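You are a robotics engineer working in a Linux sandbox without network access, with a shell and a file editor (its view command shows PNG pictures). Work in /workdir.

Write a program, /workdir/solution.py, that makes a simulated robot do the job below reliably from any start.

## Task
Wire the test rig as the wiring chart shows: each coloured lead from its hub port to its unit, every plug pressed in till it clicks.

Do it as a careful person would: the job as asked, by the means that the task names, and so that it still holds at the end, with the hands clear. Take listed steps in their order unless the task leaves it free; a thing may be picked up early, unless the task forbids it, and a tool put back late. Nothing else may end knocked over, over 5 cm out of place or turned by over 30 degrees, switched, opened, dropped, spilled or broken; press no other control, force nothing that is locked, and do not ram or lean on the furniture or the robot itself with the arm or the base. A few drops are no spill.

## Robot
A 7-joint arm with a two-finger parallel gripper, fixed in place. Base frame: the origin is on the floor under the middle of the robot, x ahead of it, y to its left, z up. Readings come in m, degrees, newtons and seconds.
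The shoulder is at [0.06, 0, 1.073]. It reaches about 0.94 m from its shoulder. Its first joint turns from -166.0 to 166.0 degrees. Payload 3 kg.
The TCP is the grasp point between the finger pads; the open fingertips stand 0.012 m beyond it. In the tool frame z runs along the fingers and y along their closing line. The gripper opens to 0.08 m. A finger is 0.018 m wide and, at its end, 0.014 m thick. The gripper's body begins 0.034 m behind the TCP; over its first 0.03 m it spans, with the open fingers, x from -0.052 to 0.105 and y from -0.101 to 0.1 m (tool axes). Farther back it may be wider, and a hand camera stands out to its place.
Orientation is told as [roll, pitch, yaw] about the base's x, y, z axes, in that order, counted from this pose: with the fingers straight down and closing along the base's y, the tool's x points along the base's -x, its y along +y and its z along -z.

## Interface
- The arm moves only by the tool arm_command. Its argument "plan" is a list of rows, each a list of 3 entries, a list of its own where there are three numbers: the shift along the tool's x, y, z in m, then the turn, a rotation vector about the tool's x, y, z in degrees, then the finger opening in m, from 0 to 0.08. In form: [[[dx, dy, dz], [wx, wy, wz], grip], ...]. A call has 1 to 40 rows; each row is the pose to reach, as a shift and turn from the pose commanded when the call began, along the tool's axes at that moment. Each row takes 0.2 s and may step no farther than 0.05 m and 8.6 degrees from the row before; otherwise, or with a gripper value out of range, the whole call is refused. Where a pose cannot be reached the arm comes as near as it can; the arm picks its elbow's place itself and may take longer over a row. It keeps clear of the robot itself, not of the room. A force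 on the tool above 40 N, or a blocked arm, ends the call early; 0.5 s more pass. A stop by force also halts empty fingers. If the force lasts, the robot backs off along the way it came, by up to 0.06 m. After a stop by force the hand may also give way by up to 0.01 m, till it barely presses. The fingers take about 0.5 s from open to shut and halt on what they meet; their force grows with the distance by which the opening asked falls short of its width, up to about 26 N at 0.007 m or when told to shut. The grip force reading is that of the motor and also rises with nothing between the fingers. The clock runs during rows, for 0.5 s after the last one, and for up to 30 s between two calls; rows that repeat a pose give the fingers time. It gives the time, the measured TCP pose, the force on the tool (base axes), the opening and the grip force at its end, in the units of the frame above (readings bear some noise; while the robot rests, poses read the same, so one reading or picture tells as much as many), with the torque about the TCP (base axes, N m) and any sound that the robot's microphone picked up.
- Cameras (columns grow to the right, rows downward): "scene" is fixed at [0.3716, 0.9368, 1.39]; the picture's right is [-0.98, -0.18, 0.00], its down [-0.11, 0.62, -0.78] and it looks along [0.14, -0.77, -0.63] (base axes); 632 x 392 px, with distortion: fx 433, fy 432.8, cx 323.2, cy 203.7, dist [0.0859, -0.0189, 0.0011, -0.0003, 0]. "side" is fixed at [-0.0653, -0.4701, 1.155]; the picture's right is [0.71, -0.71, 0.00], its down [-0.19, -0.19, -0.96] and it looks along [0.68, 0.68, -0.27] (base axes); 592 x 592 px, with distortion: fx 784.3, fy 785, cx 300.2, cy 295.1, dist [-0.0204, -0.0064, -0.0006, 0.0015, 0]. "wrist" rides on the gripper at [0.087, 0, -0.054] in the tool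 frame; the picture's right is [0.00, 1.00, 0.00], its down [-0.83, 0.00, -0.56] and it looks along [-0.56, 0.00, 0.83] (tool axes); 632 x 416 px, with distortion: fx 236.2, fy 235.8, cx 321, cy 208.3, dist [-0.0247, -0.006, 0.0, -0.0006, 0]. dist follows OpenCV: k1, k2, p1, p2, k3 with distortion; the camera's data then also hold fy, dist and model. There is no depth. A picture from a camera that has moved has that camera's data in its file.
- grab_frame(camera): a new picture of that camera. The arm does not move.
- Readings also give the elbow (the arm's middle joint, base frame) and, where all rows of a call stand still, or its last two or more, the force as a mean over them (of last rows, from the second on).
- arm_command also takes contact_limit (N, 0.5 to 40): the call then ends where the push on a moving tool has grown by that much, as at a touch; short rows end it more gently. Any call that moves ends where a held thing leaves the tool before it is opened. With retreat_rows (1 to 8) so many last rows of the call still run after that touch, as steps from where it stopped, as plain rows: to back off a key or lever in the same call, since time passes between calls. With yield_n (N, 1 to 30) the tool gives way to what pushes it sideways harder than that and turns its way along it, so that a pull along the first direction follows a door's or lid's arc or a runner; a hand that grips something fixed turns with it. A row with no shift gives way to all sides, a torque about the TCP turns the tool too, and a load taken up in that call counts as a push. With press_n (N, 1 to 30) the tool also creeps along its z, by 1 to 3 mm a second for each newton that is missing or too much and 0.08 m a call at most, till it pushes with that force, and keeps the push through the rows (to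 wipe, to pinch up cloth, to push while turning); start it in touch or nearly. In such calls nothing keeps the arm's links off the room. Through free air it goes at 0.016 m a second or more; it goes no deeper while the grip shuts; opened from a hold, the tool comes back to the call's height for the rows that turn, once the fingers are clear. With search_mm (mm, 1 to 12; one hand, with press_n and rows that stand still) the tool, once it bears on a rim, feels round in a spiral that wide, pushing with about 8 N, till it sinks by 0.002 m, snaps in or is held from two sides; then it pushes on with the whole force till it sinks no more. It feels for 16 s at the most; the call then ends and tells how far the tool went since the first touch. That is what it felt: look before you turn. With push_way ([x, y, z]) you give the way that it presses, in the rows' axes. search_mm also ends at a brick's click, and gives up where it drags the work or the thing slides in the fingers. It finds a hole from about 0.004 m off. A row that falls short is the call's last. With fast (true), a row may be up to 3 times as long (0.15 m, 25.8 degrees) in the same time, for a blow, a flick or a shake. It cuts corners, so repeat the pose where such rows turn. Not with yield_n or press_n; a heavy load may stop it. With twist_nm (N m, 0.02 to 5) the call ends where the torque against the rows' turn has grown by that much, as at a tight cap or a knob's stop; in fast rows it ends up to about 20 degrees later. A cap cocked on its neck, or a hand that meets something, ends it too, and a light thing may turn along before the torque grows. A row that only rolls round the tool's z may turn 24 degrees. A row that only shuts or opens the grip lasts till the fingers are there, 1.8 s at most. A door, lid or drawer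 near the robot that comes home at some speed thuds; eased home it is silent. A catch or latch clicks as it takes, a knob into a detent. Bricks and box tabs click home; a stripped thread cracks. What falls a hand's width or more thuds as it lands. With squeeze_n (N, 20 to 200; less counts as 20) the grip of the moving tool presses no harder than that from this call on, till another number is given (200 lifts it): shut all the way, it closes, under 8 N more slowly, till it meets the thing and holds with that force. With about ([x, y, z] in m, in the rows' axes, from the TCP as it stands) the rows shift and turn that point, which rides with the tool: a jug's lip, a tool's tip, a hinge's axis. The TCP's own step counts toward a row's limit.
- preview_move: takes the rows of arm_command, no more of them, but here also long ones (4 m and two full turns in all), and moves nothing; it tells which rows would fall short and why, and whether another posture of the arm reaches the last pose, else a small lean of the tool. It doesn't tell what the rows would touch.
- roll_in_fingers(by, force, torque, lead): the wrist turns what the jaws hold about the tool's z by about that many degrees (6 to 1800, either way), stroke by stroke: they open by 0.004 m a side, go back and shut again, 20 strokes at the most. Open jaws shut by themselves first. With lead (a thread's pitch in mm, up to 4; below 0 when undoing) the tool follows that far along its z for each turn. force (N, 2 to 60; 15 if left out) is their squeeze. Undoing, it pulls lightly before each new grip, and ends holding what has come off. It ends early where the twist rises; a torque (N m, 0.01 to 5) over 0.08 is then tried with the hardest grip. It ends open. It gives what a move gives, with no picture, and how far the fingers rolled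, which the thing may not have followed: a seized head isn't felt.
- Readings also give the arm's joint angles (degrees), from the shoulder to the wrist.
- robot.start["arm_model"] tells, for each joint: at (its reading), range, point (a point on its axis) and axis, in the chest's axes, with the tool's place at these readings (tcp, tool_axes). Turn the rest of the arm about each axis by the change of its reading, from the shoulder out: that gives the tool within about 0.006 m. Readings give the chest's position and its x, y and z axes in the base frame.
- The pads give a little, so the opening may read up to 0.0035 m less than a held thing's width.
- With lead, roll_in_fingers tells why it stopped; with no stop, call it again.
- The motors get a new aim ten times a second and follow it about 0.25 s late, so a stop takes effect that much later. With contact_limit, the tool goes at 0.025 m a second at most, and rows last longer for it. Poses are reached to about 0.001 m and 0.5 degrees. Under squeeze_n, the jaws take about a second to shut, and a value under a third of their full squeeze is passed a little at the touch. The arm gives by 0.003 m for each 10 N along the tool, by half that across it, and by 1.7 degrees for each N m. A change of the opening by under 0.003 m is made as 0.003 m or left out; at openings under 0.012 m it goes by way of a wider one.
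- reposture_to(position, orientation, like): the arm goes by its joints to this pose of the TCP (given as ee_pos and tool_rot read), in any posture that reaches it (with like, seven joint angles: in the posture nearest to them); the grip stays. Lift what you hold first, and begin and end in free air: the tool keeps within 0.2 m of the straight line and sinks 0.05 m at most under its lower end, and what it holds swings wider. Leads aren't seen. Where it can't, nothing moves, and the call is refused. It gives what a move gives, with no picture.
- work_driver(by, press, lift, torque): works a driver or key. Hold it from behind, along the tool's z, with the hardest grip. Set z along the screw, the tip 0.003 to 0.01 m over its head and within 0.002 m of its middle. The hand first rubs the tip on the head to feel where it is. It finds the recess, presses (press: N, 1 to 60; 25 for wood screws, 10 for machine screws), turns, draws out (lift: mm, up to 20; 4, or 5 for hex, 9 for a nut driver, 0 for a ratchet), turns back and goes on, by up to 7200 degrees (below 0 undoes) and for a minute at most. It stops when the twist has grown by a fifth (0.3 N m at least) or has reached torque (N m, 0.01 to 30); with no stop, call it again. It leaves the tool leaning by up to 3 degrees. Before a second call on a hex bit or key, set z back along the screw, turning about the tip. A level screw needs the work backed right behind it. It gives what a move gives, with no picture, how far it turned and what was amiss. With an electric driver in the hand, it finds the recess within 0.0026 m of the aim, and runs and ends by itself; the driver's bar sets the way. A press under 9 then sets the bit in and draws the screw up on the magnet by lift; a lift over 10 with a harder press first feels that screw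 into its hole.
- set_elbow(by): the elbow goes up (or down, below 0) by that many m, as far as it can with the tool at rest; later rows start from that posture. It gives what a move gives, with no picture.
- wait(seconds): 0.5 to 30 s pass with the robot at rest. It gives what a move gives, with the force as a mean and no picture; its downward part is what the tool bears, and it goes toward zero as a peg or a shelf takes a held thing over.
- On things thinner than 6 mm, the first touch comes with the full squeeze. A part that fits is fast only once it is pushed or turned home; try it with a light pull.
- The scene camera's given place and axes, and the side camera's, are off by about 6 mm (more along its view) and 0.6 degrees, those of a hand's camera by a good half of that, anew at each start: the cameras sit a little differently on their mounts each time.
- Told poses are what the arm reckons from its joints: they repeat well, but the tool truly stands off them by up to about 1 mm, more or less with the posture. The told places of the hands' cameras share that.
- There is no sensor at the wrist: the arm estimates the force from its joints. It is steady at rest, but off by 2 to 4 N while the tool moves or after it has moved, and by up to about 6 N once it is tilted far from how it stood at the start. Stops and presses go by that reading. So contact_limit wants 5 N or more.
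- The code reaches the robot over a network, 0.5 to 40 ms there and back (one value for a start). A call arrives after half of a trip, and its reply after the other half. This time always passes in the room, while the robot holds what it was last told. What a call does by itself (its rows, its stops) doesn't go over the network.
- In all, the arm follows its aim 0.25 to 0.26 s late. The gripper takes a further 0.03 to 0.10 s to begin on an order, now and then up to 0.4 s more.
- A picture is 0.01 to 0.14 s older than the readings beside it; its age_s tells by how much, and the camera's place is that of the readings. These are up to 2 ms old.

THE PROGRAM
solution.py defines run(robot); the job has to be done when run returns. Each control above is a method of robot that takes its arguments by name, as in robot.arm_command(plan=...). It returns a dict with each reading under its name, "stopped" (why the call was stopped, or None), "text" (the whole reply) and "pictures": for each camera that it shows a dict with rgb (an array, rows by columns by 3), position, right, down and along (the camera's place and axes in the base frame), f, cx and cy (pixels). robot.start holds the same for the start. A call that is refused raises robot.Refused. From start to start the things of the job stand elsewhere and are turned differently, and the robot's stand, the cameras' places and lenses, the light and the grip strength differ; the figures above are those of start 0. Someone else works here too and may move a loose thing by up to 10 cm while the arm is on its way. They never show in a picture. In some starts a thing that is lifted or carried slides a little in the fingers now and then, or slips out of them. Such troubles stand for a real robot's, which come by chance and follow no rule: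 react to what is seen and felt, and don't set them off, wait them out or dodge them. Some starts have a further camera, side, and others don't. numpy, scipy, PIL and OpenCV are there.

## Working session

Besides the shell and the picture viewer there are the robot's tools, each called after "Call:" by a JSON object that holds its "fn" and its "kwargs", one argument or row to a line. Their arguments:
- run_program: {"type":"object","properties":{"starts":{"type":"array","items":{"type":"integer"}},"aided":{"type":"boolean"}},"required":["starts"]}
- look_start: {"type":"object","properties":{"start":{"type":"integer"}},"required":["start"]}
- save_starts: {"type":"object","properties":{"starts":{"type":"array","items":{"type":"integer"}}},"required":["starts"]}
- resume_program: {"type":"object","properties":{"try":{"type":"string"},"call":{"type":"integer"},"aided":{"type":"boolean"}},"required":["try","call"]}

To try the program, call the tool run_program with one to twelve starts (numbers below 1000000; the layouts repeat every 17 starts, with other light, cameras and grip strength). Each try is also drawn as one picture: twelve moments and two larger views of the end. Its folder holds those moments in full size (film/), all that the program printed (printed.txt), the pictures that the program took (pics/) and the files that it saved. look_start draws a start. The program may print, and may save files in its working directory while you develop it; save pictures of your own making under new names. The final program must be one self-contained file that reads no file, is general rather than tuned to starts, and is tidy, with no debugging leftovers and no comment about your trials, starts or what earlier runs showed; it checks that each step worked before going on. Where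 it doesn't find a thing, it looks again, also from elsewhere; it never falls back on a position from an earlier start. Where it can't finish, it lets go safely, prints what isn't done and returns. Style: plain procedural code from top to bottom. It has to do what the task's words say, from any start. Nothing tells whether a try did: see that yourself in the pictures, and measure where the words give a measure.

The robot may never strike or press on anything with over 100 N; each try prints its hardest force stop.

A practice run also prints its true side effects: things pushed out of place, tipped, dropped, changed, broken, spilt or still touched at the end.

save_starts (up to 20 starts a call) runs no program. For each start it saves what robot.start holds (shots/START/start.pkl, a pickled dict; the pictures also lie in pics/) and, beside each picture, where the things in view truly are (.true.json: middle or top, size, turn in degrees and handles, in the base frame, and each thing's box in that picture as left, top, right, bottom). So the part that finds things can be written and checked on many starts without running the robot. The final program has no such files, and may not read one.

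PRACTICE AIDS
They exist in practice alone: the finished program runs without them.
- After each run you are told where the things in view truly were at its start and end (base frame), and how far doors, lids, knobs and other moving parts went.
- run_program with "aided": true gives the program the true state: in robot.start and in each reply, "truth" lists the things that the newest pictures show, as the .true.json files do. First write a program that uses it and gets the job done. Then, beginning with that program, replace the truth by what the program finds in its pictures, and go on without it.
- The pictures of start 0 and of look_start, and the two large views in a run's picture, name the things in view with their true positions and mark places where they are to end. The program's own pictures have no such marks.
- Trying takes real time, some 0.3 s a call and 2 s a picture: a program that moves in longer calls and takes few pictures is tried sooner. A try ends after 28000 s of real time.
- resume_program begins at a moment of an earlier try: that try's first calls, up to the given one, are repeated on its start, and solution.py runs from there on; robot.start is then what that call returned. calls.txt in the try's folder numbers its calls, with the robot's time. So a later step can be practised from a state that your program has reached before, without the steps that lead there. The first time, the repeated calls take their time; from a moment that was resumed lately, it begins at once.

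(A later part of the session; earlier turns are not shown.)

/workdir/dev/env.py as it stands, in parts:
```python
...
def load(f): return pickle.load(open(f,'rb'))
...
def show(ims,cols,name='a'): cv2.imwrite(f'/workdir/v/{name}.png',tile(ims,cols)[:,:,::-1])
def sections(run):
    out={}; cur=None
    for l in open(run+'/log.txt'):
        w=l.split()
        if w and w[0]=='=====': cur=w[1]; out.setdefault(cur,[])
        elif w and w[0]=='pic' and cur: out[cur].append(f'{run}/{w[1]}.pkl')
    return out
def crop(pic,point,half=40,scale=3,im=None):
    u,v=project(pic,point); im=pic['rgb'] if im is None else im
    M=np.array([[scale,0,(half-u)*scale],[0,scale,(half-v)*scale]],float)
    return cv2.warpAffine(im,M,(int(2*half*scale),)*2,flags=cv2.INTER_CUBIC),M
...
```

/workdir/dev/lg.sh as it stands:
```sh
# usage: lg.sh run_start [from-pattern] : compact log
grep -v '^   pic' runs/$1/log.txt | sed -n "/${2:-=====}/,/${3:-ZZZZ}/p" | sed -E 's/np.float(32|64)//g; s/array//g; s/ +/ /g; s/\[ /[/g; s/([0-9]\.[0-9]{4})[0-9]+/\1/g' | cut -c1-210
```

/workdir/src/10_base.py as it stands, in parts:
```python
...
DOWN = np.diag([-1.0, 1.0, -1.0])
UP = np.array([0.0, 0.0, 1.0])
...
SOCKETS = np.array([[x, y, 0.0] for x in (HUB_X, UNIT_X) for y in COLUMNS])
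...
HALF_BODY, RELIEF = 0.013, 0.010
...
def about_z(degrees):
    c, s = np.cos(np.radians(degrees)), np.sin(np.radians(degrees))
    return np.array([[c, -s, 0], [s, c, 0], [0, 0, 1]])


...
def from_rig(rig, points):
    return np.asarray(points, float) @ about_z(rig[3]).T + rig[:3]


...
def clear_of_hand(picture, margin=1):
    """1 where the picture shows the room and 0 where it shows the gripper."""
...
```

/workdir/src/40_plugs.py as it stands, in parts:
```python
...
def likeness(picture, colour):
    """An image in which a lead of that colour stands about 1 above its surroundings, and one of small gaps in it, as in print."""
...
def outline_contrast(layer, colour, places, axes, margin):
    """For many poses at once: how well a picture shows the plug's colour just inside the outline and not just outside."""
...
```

```bash
cd /workdir; cat > dev/sm.py <<'E'
import sys,re
for run in sys.argv[1:]:
    print('#',run); line=None; t=0
    for l in open(f'/workdir/runs/{run}/log.txt'):
        w=l.split()
        if not w: continue
        if w[0]=='=====':
            if line: print(line)
            line=f'{int(t):4d} {w[1]:10s}'; mx=0
        elif w[0]=='.':
            t=float(w[1])
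            if line:
                m=re.search(r'F \[([^\]]*)\]',l); mx=max(mx,float(m.group(1).split()[2]))
                s=l.split(']')[-1].strip()
                if s: line+=f' <{s}{int(mx) if "snap" in s else "@%d"%t}>'
        elif line is None: continue
        elif w[0]=='plug': last=re.search(r'roll (\S+) cost (\S+)',l).groups(); line+='' if last[1]!='None' else ' nograsp'
        elif w[0]=='last': line+=' look%.2f'%float(re.search(r'\[ *([-\d.]+)',l).group(1))
        elif w[0]=='held': line+=f" r{last[0]} c{last[1]} side{re.search(r'side.: ([^,]*)',l).group(1)} a{re.search(r'angle.: [^(]*.(-?[0-9]*)',l).group(1)}"
        elif w[0]=='stance': line+=f' |{w[1]}/{w[2]}'
        elif w[0]=='true' and w[1] in('wiped','tipped'): line+=f' {w[1][0]}{w[-1]}'
        elif w[0]=='true' and w[1]=='rocked': line+=' R'
        elif w[0]=='felt': line+=' f%.1f'%float(w[1])
        elif w[0]=='ENTERED': line+=f' in({w[1]},{w[2]})'; mx=0
        elif w[0]=='NOT': line+=f' NF@{int(t)}'
        elif w[0]=='track' and w[1]=='failed': line+=' TRK!'
        elif w[0]=='!': line+=' !'+' '.join(w[1:])
    print(line, 'end',t)
E
python3 dev/sm.py 012_start{0,3,5,6}
```

```text
# 012_start0
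  16 blue7_0    look0.41
  30 blue7_1    look0.44
  49 blue7_2    look0.67 r0.02 c1.4 side1 a44 |0/28 w2 f-0.7 in(0,0) <snap16>
 102 blue4_0    look0.87 r0.71 c5.5 side0 a49 |90/28 w3 f-0.8 in(0,0) <snap13>
 141 green5_0   look0.54 r0.96 c4.1 side1 a44 |0/28 w2 f0.1 in(0,0) <snap17> R
 197 green2_0   look0.83 r0.0 c0.7 side1 a50 |0/28 w11 f1.5 in(0,0) R R <snap22> R
 245 red6_0     look0.55 r-0.29 c1.2 side1 a44 |0/28 w0 f0.2 in(0,0) <snap13>
 300 red0_0     look0.86 r0.78 c0.1 side1 a45 |0/28 w2 f0.5 in(0,-1) <snap14> R
 350 yellow8_0  look0.77 r-0.14 c1.4 side1 a44 |0/28 w11 f-5.6 |0/20 w16 f-0.6 in(0,0) R R R R R NF@431 R |0/12 w57 f8.5 NF@457
 460 yellow8_1  look0.75 r0.01 c0.1 side1 a44 |0/28 w2 f-0.4 in(0,0) <snap18>
 506 yellow1_0  look0.85 r0.62 c4.2 sideNone a50 NF@525
 528 yellow1_1  look0.69 r0.74 c2.4 side1 a45 |0/28 w2 f-0.8 in(0,0) <snap16>
 564 white9_0   look0.96 r-0.52 c1.3 side1 a44 |25/28 w3 f0.4 in(0,0) <snap12>
 619 white3_0   look0.96 r-0.15 c0.9 side1 a55 |0/28 w0 f-0.2 in(0,0) <snap9> end 658.0
# 012_start3
  13 blue7_0    look0.48 r-0.03 c1.4 side1 a45 |0/28 w0 f-0.1 in(0,0) <snap15>
  63 blue4_0    look0.84 r0.45 c2.1 side1 a39 |0/28 w1 f-0.5 in(0,1) <snap16>
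 101 green5_0   look0.64 r0.99 c3.5 side1 a44 |0/28 w2 f-0.5 in(0,0) <snap17> R
 157 green2_0  
 207 green2_1  
 259 green2_2  
 310 red6_0     look0.67 r-0.2 c1.2 side1 a45 |0/28 w1 f-0.5 in(0,0) R R <snap21> R
 375 red0_0     look0.81 r0.0 c1.3 side1 a60 |0/28 w5 f-0.3 in(0,0) <snap18> R
 451 yellow8_0  look0.77 NF@470 r-0.17 c1.6 side1 a45 NF@472
 475 yellow8_1  look0.68 r-0.47 c4.5 side1 a44 NF@498
 500 yellow8_2  look0.78 r0.06 c1.5 side1 a45 |0/28 w2 f-0.6 in(0,0) <snap10>
 551 yellow1_0  look0.78 r0.67 c3.8 side0 a44 |None/28 |90/20 w1 f0.6 in(0,0) <snap17>
 591 white9_0   nograsp
 601 white9_1   look0.93 r0.83 c1.4 side1 a45 |25/28 w1 f-0.5 in(0,0) <snap13>
 660 white3_0   look0.94 r-0.1 c0.8 side1 a44 |0/28 w1 f0.4 in(0,0) <snap22> R end 701.3
# 012_start5
  14 blue7_0    look0.44
  30 blue7_1    look0.48 r0.01 c1.3 side1 a44 |0/28 w0 f0.1 in(0,0) <snap13>
  83 blue4_0    look0.81 r0.59 c7.6 sideNone a50 NF@103
 105 blue4_1    look0.80 r0.43 c2.5 side1 a49 |0/28 w2 f-0.3 in(0,0) <snap9>
 142 green5_0   look0.67 r-0.05 c1.4 side1 a44 |0/28 w2 f-0.3 in(0,0) <snap15>
 194 green2_0   look0.84 NF@219 r0.93 c3.5 side0 a59 <pop@223> |None/28 |90/20 w30 f5.4 |90/12 w14 f-1.7 in(0,0) R R R R <snap35> R
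 285 red6_0     look0.48 r-0.74 c1.3 side1 a44 |0/28 w3 f0.1 in(0,0) <snap12>
 336 red0_0     look0.80 r-0.07 c0.9 side1 a45 |0/28 w4 f1.3 in(0,0) <snap13>
 372 yellow8_0  TRK! look0.75 NF@392 r-0.14 c1.6 side1 a45 |0/28 w1 f0.9 in(0,0) <snap10>
 426 yellow1_0  look0.69 r0.64 c2.8 side0 a45 |90/28 w4 f2.9 in(0,0) <snap17> R
 472 white9_0   look0.95 r0.59 c1.3 side1 a44 |25/28 w0 f-0.0 in(0,0) <snap15>
 529 white3_0   look0.97 r0.16 c0.1 side1 a45 |0/28 w2 f0.2 in(0,0) <snap9> end 567.6
# 012_start6
  15 blue7_0    look0.64 r0.15 c1.9 side1 a44 |0/28 w1 f-0.8 in(0,0) <snap16>
  68 blue4_0    look0.89 r0.28 c1.6 side1 a39 |0/28 w2 f-1.3 in(0,0) <snap9>
 101 green5_0   look0.76 r-0.07 c1.6 side1 a44 |0/28 w1 f-1.4 in(0,0) <snap16> R
 155 green2_0   look0.82 r0.34 c2.3 side0 a55 |None/28 |None/20 |90/12 w22 f4.4 NF@196
 199 green2_1   look0.86 NF@210 r-0.04 c1.2 side1 a50 |0/28 w0 f0.8 in(0,0) <snap15>
 236 red6_0     look0.59 r-0.0 c1.2 side1 a45 |0/28 w2 f0.3 in(0,0) <snap15>
 289 red0_0     look0.68 r0.27 c0.4 side1 a44 |0/28 w8 f2.5 in(1,0) R R <snap24> R
 354 yellow8_0  look0.84 r-0.05 c1.4 side1 a45 |0/28 w1 f-0.7 in(0,0) <snap10>
 406 yellow1_0  look0.82 r0.0 c1.8 side1 a59 |0/28 w7 f1.9 in(0,0) R <snap20> R
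 449 white9_0   look0.95 r-0.57 c1.4 side1 a45 |25/28 w0 f-0.4 in(0,0) <snap16>
 503 white3_0   <pop@506> look0.81 r0.27 c0.2 side1 a44 |0/28 w1 f0.3 in(0,0) <snap9> end 540.5
```

View /workdir/runs/012_start0/film.png

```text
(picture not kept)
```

```bash
cd /workdir && for s in 0 3 5 6; do echo "# $s"; grep -B1 'NOT FOLLOWED' runs/012_start$s/log.txt | grep -v '^--' | sed -E 's/ +/ /g; s/ q \[.*\]//' | cut -c1-150; done; sh dev/lg.sh 012_start0 yellow8_0 yellow8_1 | grep -vE '^(track|fit|lean)' | sed -E 's/ q \[.*\]//' | head -34
```

```text
# 0
 . 431.8 [ 0.023 -0.0516 0.0179] [0.3, -14.1, -20.8] F [-2.8 -2. 3.2] w 0.014 25.4 
NOT FOLLOWED time_s: 431.8 | ee_pos: [0.5439, 0.397, 0.8104] | tool_rot: [0.3, -14.1, -20.8] | contact_force: [-3.3, -0.9, 3.2] | wrist_torque: [-0.27
 . 457.8 [-0.1502 0.0341 -0.019 ] [-0.1, 0.0, -20.8] F [-0. 0.3 1.8] w 0.014 26.2 
NOT FOLLOWED time_s: 457.8 | ee_pos: [0.4117, 0.5387, 0.7735] | tool_rot: [-0.1, 0.0, -20.8] | contact_force: [0.1, 0.3, 1.8] | wrist_torque: [-0.2, -
 . 525.6 [-0.1493 0.0341 -0.012 ] [-0.1, 0.0, -20.6] F [-0.3 0.5 -2.2] w 0.0142 25.7 
NOT FOLLOWED time_s: 525.6 | ee_pos: [0.4121, 0.5383, 0.7805] | tool_rot: [-0.1, 0.0, -20.6] | contact_force: [-0.1, 0.6, -2.2] | wrist_torque: [-0.24
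# 3
 . 470.2 [-0.1288 -0.2501 -0.0149] [4.7, 42.6, -87.5] F [-1.3 -1.1 7.8] w 0.0238 0.1 
NOT FOLLOWED time_s: 470.2 | ee_pos: [0.3879, 0.1664, 0.778] | tool_rot: [4.7, 42.6, -87.5] | contact_force: [-1.5, -0.8, 7.8] | wrist_torque: [-0.25,
 . 472.7 [-0.1288 -0.259 0.0967] [5.3, 42.4, -87.2] F [-1.5 -0.3 2.5] w 0.0 20.4 
NOT FOLLOWED time_s: 472.7 | ee_pos: [0.3863, 0.1576, 0.8896] | tool_rot: [5.3, 42.4, -87.2] | contact_force: [-1.5, 0.0, 2.5] | wrist_torque: [-0.25,
 . 498.1 [-0.0836 -0.2475 0.0665] [5.6, 41.7, -86.7] F [-1.6 -0.2 2.9] w 0.0 20.5 
NOT FOLLOWED time_s: 498.1 | ee_pos: [0.4331, 0.1611, 0.8594] | tool_rot: [5.6, 41.7, -86.7] | contact_force: [-1.6, 0.1, 2.9] | wrist_torque: [-0.1, 
# 5
 . 103.0 [-0.1491 0.0599 -0.0155] [0.1, -0.3, -5.8] F [ 1.2 -0.1 3.3] w 0.0183 34.2 
NOT FOLLOWED time_s: 103.0 | ee_pos: [0.431, 0.4048, 0.7773] | tool_rot: [0.1, -0.3, -5.8] | contact_force: [1.2, -0.2, 3.3] | wrist_torque: [0.26, 0.
 . 219.6 [-0.0313 -0.027 -0.0052] [-8.9, 8.4, 45.9] F [0.9 0.6 2.4] w 0.0239 0.0 
NOT FOLLOWED time_s: 219.6 | ee_pos: [0.5398, 0.3066, 0.7876] | tool_rot: [-8.9, 8.4, 45.9] | contact_force: [1.0, 0.5, 2.4] | wrist_torque: [0.16, -0
 . 392.4 [-0.1509 -0.2581 -0.016 ] [2.6, 44.1, -86.5] F [-2.5 -0.5 4.1] w 0.0241 0.1 
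NOT FOLLOWED time_s: 392.4 | ee_pos: [0.398, 0.0885, 0.7768] | tool_rot: [2.6, 44.1, -86.5] | contact_force: [-2.5, -0.3, 4.1] | wrist_torque: [0.28, 
# 6
 . 196.6 [-0.1506 0.1112 -0.0097] [0.1, 0.1, -1.8] F [ 2. -2.1 1. ] w 0.0124 26.1 
NOT FOLLOWED time_s: 196.6 | ee_pos: [0.4219, 0.5773, 0.7828] | tool_rot: [0.1, 0.1, -1.8] | contact_force: [1.9, -2.2, 1.0] | wrist_torque: [-0.02, 0
 . 210.6 [-0.139 0.1115 -0.0132] [2.2, 8.1, -45.9] F [-0.5 -3.1 1.3] w 0.0235 0.1 
NOT FOLLOWED time_s: 210.6 | ee_pos: [0.4324, 0.5767, 0.7793] | tool_rot: [2.2, 8.1, -45.9] | contact_force: [-0.6, -3.1, 1.3] | wrist_torque: [0.26, 
===== yellow8_0
 . 353.4 [0.0748 -0.2074 0.2533] [0.2, 17.9, 2.8] F [-0.9 3.2 -1.5] w 0.08 0.0 
 . 359.0 [-0.1193 -0.3204 0.1154] [0.0, 9.7, -21.0] F [-0.3 1. -0.7] w 0.08 0.0 
 . 360.8 [-0.0026 -0.2619 0.1157] [0.0, 10.0, -20.8] F [0.1 0.4 -1.2] w 0.08 0.0 
plug yellow [-0.0861 -0.3117 -0.0334] [-0.43 0.9 -0.04] roll 0.0 cost 1.2 err [-0.3 -0.8 -1. ] -2 0
plug yellow [-0.0458 -0.2929 -0.0336] [-0.4 0.91 -0.05] roll -0.17 cost 1.6 err [0.1 -1.6 -1.2] -3 -1
 . 366.3 [-0.0358 -0.3221 0.0116] [5.1, 42.0, -83.5] F [0.2 -0.7 1.5] w 0.0242 0.1 
last look [0.773] [-0.3231 0.6564 -0.0126] tool z [-0.2268 0.6301 -0.7427] y [0.9119 0.4052 0.0654]
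plug yellow [-0.0456 -0.2924 -0.0342] [-0.4 0.91 -0.09] roll -0.14 cost 1.4 err [0.4 -1.2 -1.9] -5 -1
 . 368.1 [-0.0436 -0.2986 -0.0171] [2.3, 40.0, -85.5] F [0.4 -0.7 1.9] w 0.0242 0.0 
 . 369.4 [-0.0433 -0.2985 -0.0226] [2.1, 40.1, -85.7] F [0. 0. 3.9] w 0.0242 0.0 
 . 370.3 [-0.0432 -0.2986 -0.0227] [2.5, 40.2, -85.5] F [0.9 0.5 3.6] w 0.0144 26.2 
held {'colour': 'yellow', 'side': 1, 'pivot': ([-0.0063, 0. , 0.0093]), 'angle': (44.9571), 'length': (0.0313)}
 true picked yellow rig [-0.0467 -0.291 -0.0315] tool [0.0007 -0.0004 0.0121] yaw -157 tilt 91
 . 373.7 [-0.0344 -0.3227 0.3115] [2.7, 40.1, -85.2] F [0.3 1. -1.8] w 0.0138 25.8 
 . 377.4 [-0.2303 0.0084 0.3014] [0.2, -15.0, -20.9] F [0.5 -0.1 -2.1] w 0.0138 26.2 
 . 379.8 [-0.0803 -0.0515 0.141 ] [0.3, -5.2, -20.6] F [-2.8 -0.1 -2. ] w 0.0138 26.4 
stance 0 28
 . 381.6 [-0.045 -0.0508 0.0579] [-0.1, -28.1, -20.8] F [1.2 -1.2 0.5] w 0.0138 26.1 
 . 383.5 [-0.0449 -0.0515 0.029 ] [0.0, -27.8, -20.8] F [1.1 -1.4 4.2] w 0.0138 26.3 
 . 384.2 [-0.0448 -0.0514 0.0289] [0.0, -27.7, -20.8] F [0.9 -1.3 3.6] w 0.0146 4.5 
 . 386.4 [-0.0666 -0.0511 0.0322] [-0.1, -27.8, -20.8] F [2.1 -0.1 1.1] w 0.0146 5.0 
 . 387.1 [-0.0666 -0.0509 0.0322] [-0.1, -27.8, -20.7] F [1.4 0. 1.3] w 0.014 25.6 
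 true wiped yellow rig [-0.0511 -0.0514 0.0185] tool [-0.0073 -0.0004 0.0193] yaw -90 tilt 11
 . 388.4 [-0.0648 -0.0512 0.0503] [-0.1, -27.8, -20.8] F [-0. 0.9 -1.8] w 0.014 25.5 
 . 390.4 [0.0019 -0.0507 0.0415] [0.1, -28.1, -20.9] F [-0.3 -0.6 8.1] w 0.014 25.7 
 . 391.3 [0.0025 -0.051 0.0422] [0.1, -28.1, -20.8] F [0.1 -1. 7.4] w 0.014 26.1 
felt -5.6302
 . 392.1 [0.0021 -0.0519 0.0475] [0.0, -27.8, -20.8] F [-0.5 -0.1 -0.9] w 0.014 25.8 
 . 393.8 [0.0021 -0.0515 0.0777] [0.0, -27.8, -20.8] F [1.4 -0.8 -1.4] w 0.014 26.0 
 . 395.8 [-0.1005 -0.051 0.0913] [-0.1, -9.9, -20.6] F [0.5 1.2 -1.3] w 0.014 25.9 
stance 0 20
 . 397.2 [-0.0445 -0.0515 0.0649] [-0.1, -19.9, -20.6] F [-1. -1.6 -0.1] w 0.014 26.1 
 . 399.1 [-0.0446 -0.0512 0.0346] [-0.1, -19.9, -20.6] F [-0.5 -1.2 1. ] w 0.014 25.7 
```

```bash
cd /workdir && cat > dev/pics.py <<'E'
exec(open('/workdir/dev/env.py').read())
# usage: pics.py cols scale run:section:idx,idx ...
cols,scale=int(sys.argv[1]),float(sys.argv[2]); ims=[]
for a in sys.argv[3:]:
    run,sec,idx=a.split(':'); fs=sections('/workdir/runs/'+run.replace('_','_start'))[sec]
    for i in (range(len(fs)) if idx=='*' else map(int,idx.split(','))):
        if i>=len(fs): continue
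        im=load(fs[i])['pic']['rgb'][:380,66:566].copy(); im=cv2.resize(im,None,fx=scale,fy=scale,interpolation=cv2.INTER_AREA if scale<1 else cv2.INTER_CUBIC)
        im=(255*(im/255.)**0.75).astype(np.uint8)
        cv2.putText(im,f'{run} {sec} {i} {os.path.basename(fs[i])[:-4]}',(4,14),0,0.45,(255,0,255),1); ims.append(im)
show(ims,cols)
E
python3 dev/pics.py 4 0.9 012_3:green5_0:3,4,5 012_3:green2_0:0 012_5:green2_0:0,2,3 012_0:blue7_0:3 012_6:white9_0:4,5 012_6:white3_0:0 012_0:yellow8_0:4
```

```text
(no output)
```

View /workdir/v/a.png

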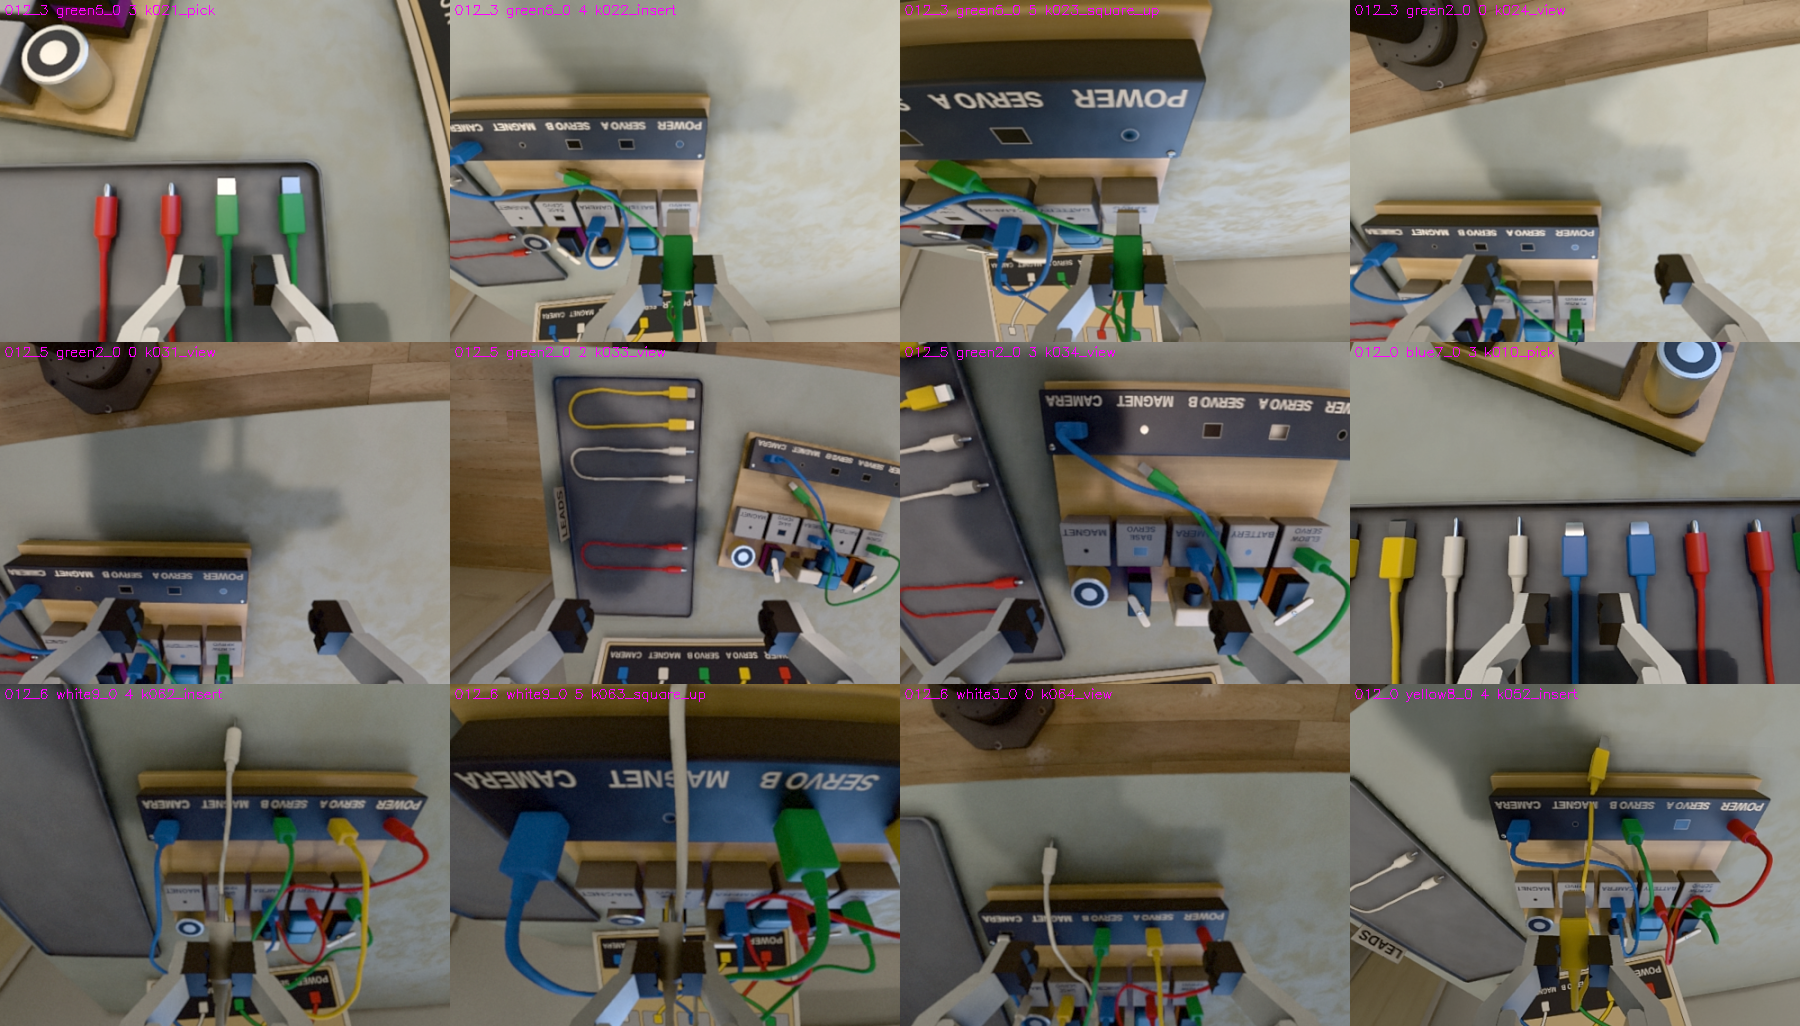

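```bash
cd /workdir && sh dev/lg.sh 012_start3 yellow8_0 yellow8_1 | grep -E '^(fit|plug)'; sh dev/lg.sh 012_start5 yellow8_0 yellow1_0 | grep -E '^(fit|plug)';  sh dev/lg.sh 012_start3 white9_0 white3_0 | grep -E '^(fit|plug)'; cat > dev/t.py <<'E'
exec(open('dev/env.py').read())
ims=[]
for s in (0,3,5,6):
    S=sections(f'runs/012_start{s}')
    for f in (S['white3_0'][-1],S['white3_0'][-3]):
        d=load(f); pic=d['pic']; job=d['job']; rig=job['rig']; out=[]
        for col,socks in job['wiring'].items():
            layer=(pic,*likeness(pic,col),clear_of_hand(pic,2))
            for k in socks:
                dz=np.arange(-0.004,0.0091,0.001)
                places=from_rig(rig,SOCKETS[k]+UP*(HALF_BODY+dz[:,None])); A=np.repeat((about_z(rig[3])@DOWN)[None],len(dz),0)
                sc=outline_contrast(layer,col,places,A,0.0017)
                ok=any(np.linalg.norm(t['centre']-places[4])<0.004 for t in d['truth'] if t['name']==col+' plug')
                out.append(f"{col[0]}{k}{'' if ok else 'X'}:{sc.max():.2f}@{dz[sc.argmax()]*1000:.0f}")
        print(s,' '.join(out))
        ims.append(crop(pic,from_rig(rig,[-0.02,0,0.02]),150,1.5)[0][50:400])
show(ims,4)
E
python3 dev/t.py
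```

```text
fit yellow [-0.0864 -0.2336 -0.0318] [-0.1765 0.9843 0.0071] 0.4923 0.7149 [0.7508 0.8838]
plug yellow [-0.0858 -0.2333 -0.0333] [-0.16 0.99 -0.06] roll 0.5 cost 4.7 err [0.3 -1.3 -0.6] -4 1
fit yellow [-0.1291 -0.2421 -0.0333] [-0.1532 0.9871 -0.0474] -0.2551 0.6926 [0.7729 0.8659]
plug yellow [-0.1289 -0.2416 -0.0333] [-0.16 0.99 -0.04] roll -0.2 cost 1.8 err [0.3 -1.7 -0.5] -2 0
plug yellow [-0.1292 -0.2415 -0.033 ] [-0.16 0.99 -0.04] roll -0.17 cost 1.6 err [0.1 -1.6 -0.2] -2 0
fit yellow [-0.1069 -0.2442 -0.0318] [-0.1373 0.9905 0.0067] -0.506 0.7137 [0.756 0.9016]
plug yellow [-0.1068 -0.2436 -0.0325] [-0.13 0.99 -0.03] roll -0.51 cost 4.8 err [-0.7 -0.9 0.3] -2 0
fit yellow [-0.15 -0.2505 -0.0327] [-0.1324 0.9912 -0.0038] -0.2053 0.6826 [0.7958 0.8813]
plug yellow [-0.1499 -0.2498 -0.0328] [-0.13 0.99 -0.01] roll -0.18 cost 1.8 err [-0.3 -0.8 0.1] 0 -1
plug yellow [-0.1498 -0.2497 -0.0329] [-0.13 0.99 -0.01] roll -0.14 cost 1.6 err [-0.1 -0.8 -0.1] -1 -1
fit white [0.1825 0.0903 -0.0764] [-0.1084 0.2468 -0.963 ] -0.0811 0.9698 [0.7959 0.5114]
fit white [0.0303 0.0187 0.016 ] [-0.3898 0.8314 0.396 ] 0.073 0.6078 [0.7923 0.8144]
fit white [0.0316 -0.0348 0.0071] [-0.4606 0.807 0.3695] -0.1492 0.596 [0.8117 0.7978]
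fit white [0.0131 0.0329 0.0347] [0.9605 -0.2285 -0.1589] 0.5965 0.5857 [0.8398 0.7883]
fit white [0.1522 0.0757 -0.0437] [-0.9788 0.2005 -0.0423] 0.2456 0.9895 [0.7409 0.3552]
fit white [0.1021 -0.0548 0.0096] [0.8128 -0.3368 -0.4753] 0.5792 0.7413 [0.7124 0.6852]
fit white [0.0847 -0.0702 0.0044] [-0.818 0.3107 0.4841] -0.2298 0.6683 [0.8713 0.849 ]
plug white [0.0821 -0.0629 0.0113] [-0.97 -0.23 0.12] roll -0.15 cost None err [111. 132.8 44.4] -7 -88
fit white [0.033 0.0141 0.0134] [-0.3501 0.7251 0.593 ] -0.4085 0.6516 [0.8156 0.8162]
fit white [-0.0041 -0.2153 -0.0332] [-0.2193 0.9742 -0.0538] 0.7892 0.9136 [0.936 0.9645]
plug white [-0.0039 -0.2156 -0.033 ] [-0.23 0.97 0. ] roll 0.81 cost 1.3 err [-0.6 -0.1 -0.2] 0 1
fit white [-0.0452 -0.2232 -0.0335] [-0.1824 0.9819 -0.0505] 0.4377 0.8865 [0.9218 0.9668]
plug white [-0.0451 -0.2235 -0.0338] [-0.19 0.98 -0.03] roll 0.26 cost 1.5 err [0.6 -0.4 -0.9] -2 -1
fit white [-0.2013 -0.271 0.0335] [-0.0556 0.8024 0.5942] 0.7642 0.7785 [0.7636 0. ]
fit white [0.0384 -0.0086 0.0011] [-0.3178 -0.7507 0.5791] 0.0151 0.5744 [0.8424 0.806 ]
plug white [-0.004 -0.2158 -0.0328] [-0.22 0.97 -0. ] roll 0.83 cost 1.4 err [-0.7 -0.2 0.1] 0 1
0 b7:0.40@3 b4:0.39@7 g5:0.44@5 g2:0.60@-4 r6:0.51@0 r0:0.68@-1 y8:0.53@5 y1:0.56@0 w9:0.20@9 w3:0.49@-4
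0 b7:0.25@1 b4:0.71@0 g5:0.54@0 g2:0.81@1 r6:0.55@0 r0:0.57@0 y8:-0.02@-3 y1:0.77@0 w9:0.00@-4 w3X:0.11@-4
3 b7:0.59@4 b4:0.44@-3 g5:0.22@2 g2X:0.00@-4 r6:0.65@2 r0:0.71@2 y8:0.50@4 y1:0.51@0 w9:0.28@9 w3:0.58@0
3 b7:0.21@4 b4:0.86@0 g5:0.59@0 g2X:-0.05@-4 r6:0.67@0 r0:0.87@0 y8:-0.02@3 y1:0.78@0 w9:0.00@-4 w3X:0.25@9
5 b7:0.40@2 b4X:-0.00@-4 g5:0.51@4 g2:0.58@-2 r6:0.69@-1 r0:0.66@0 y8:0.54@9 y1:0.47@3 w9:0.14@9 w3:0.70@0
5 b7:0.22@5 b4X:-0.00@2 g5:0.39@8 g2:0.68@1 r6:0.75@0 r0:0.70@0 y8:-0.01@5 y1:0.77@0 w9:0.00@-4 w3X:0.29@9
6 b7:0.39@3 b4X:-0.11@-4 g5:0.59@2 g2:0.61@-4 r6:0.68@-1 r0:0.75@-1 y8:0.56@4 y1:0.56@-1 w9:0.40@9 w3:0.67@1
6 b7:0.15@2 b4X:0.09@8 g5:0.62@1 g2:0.79@2 r6:0.75@0 r0:0.85@1 y8:-0.01@4 y1:0.72@1 w9:0.00@-4 w3X:0.33@3
```

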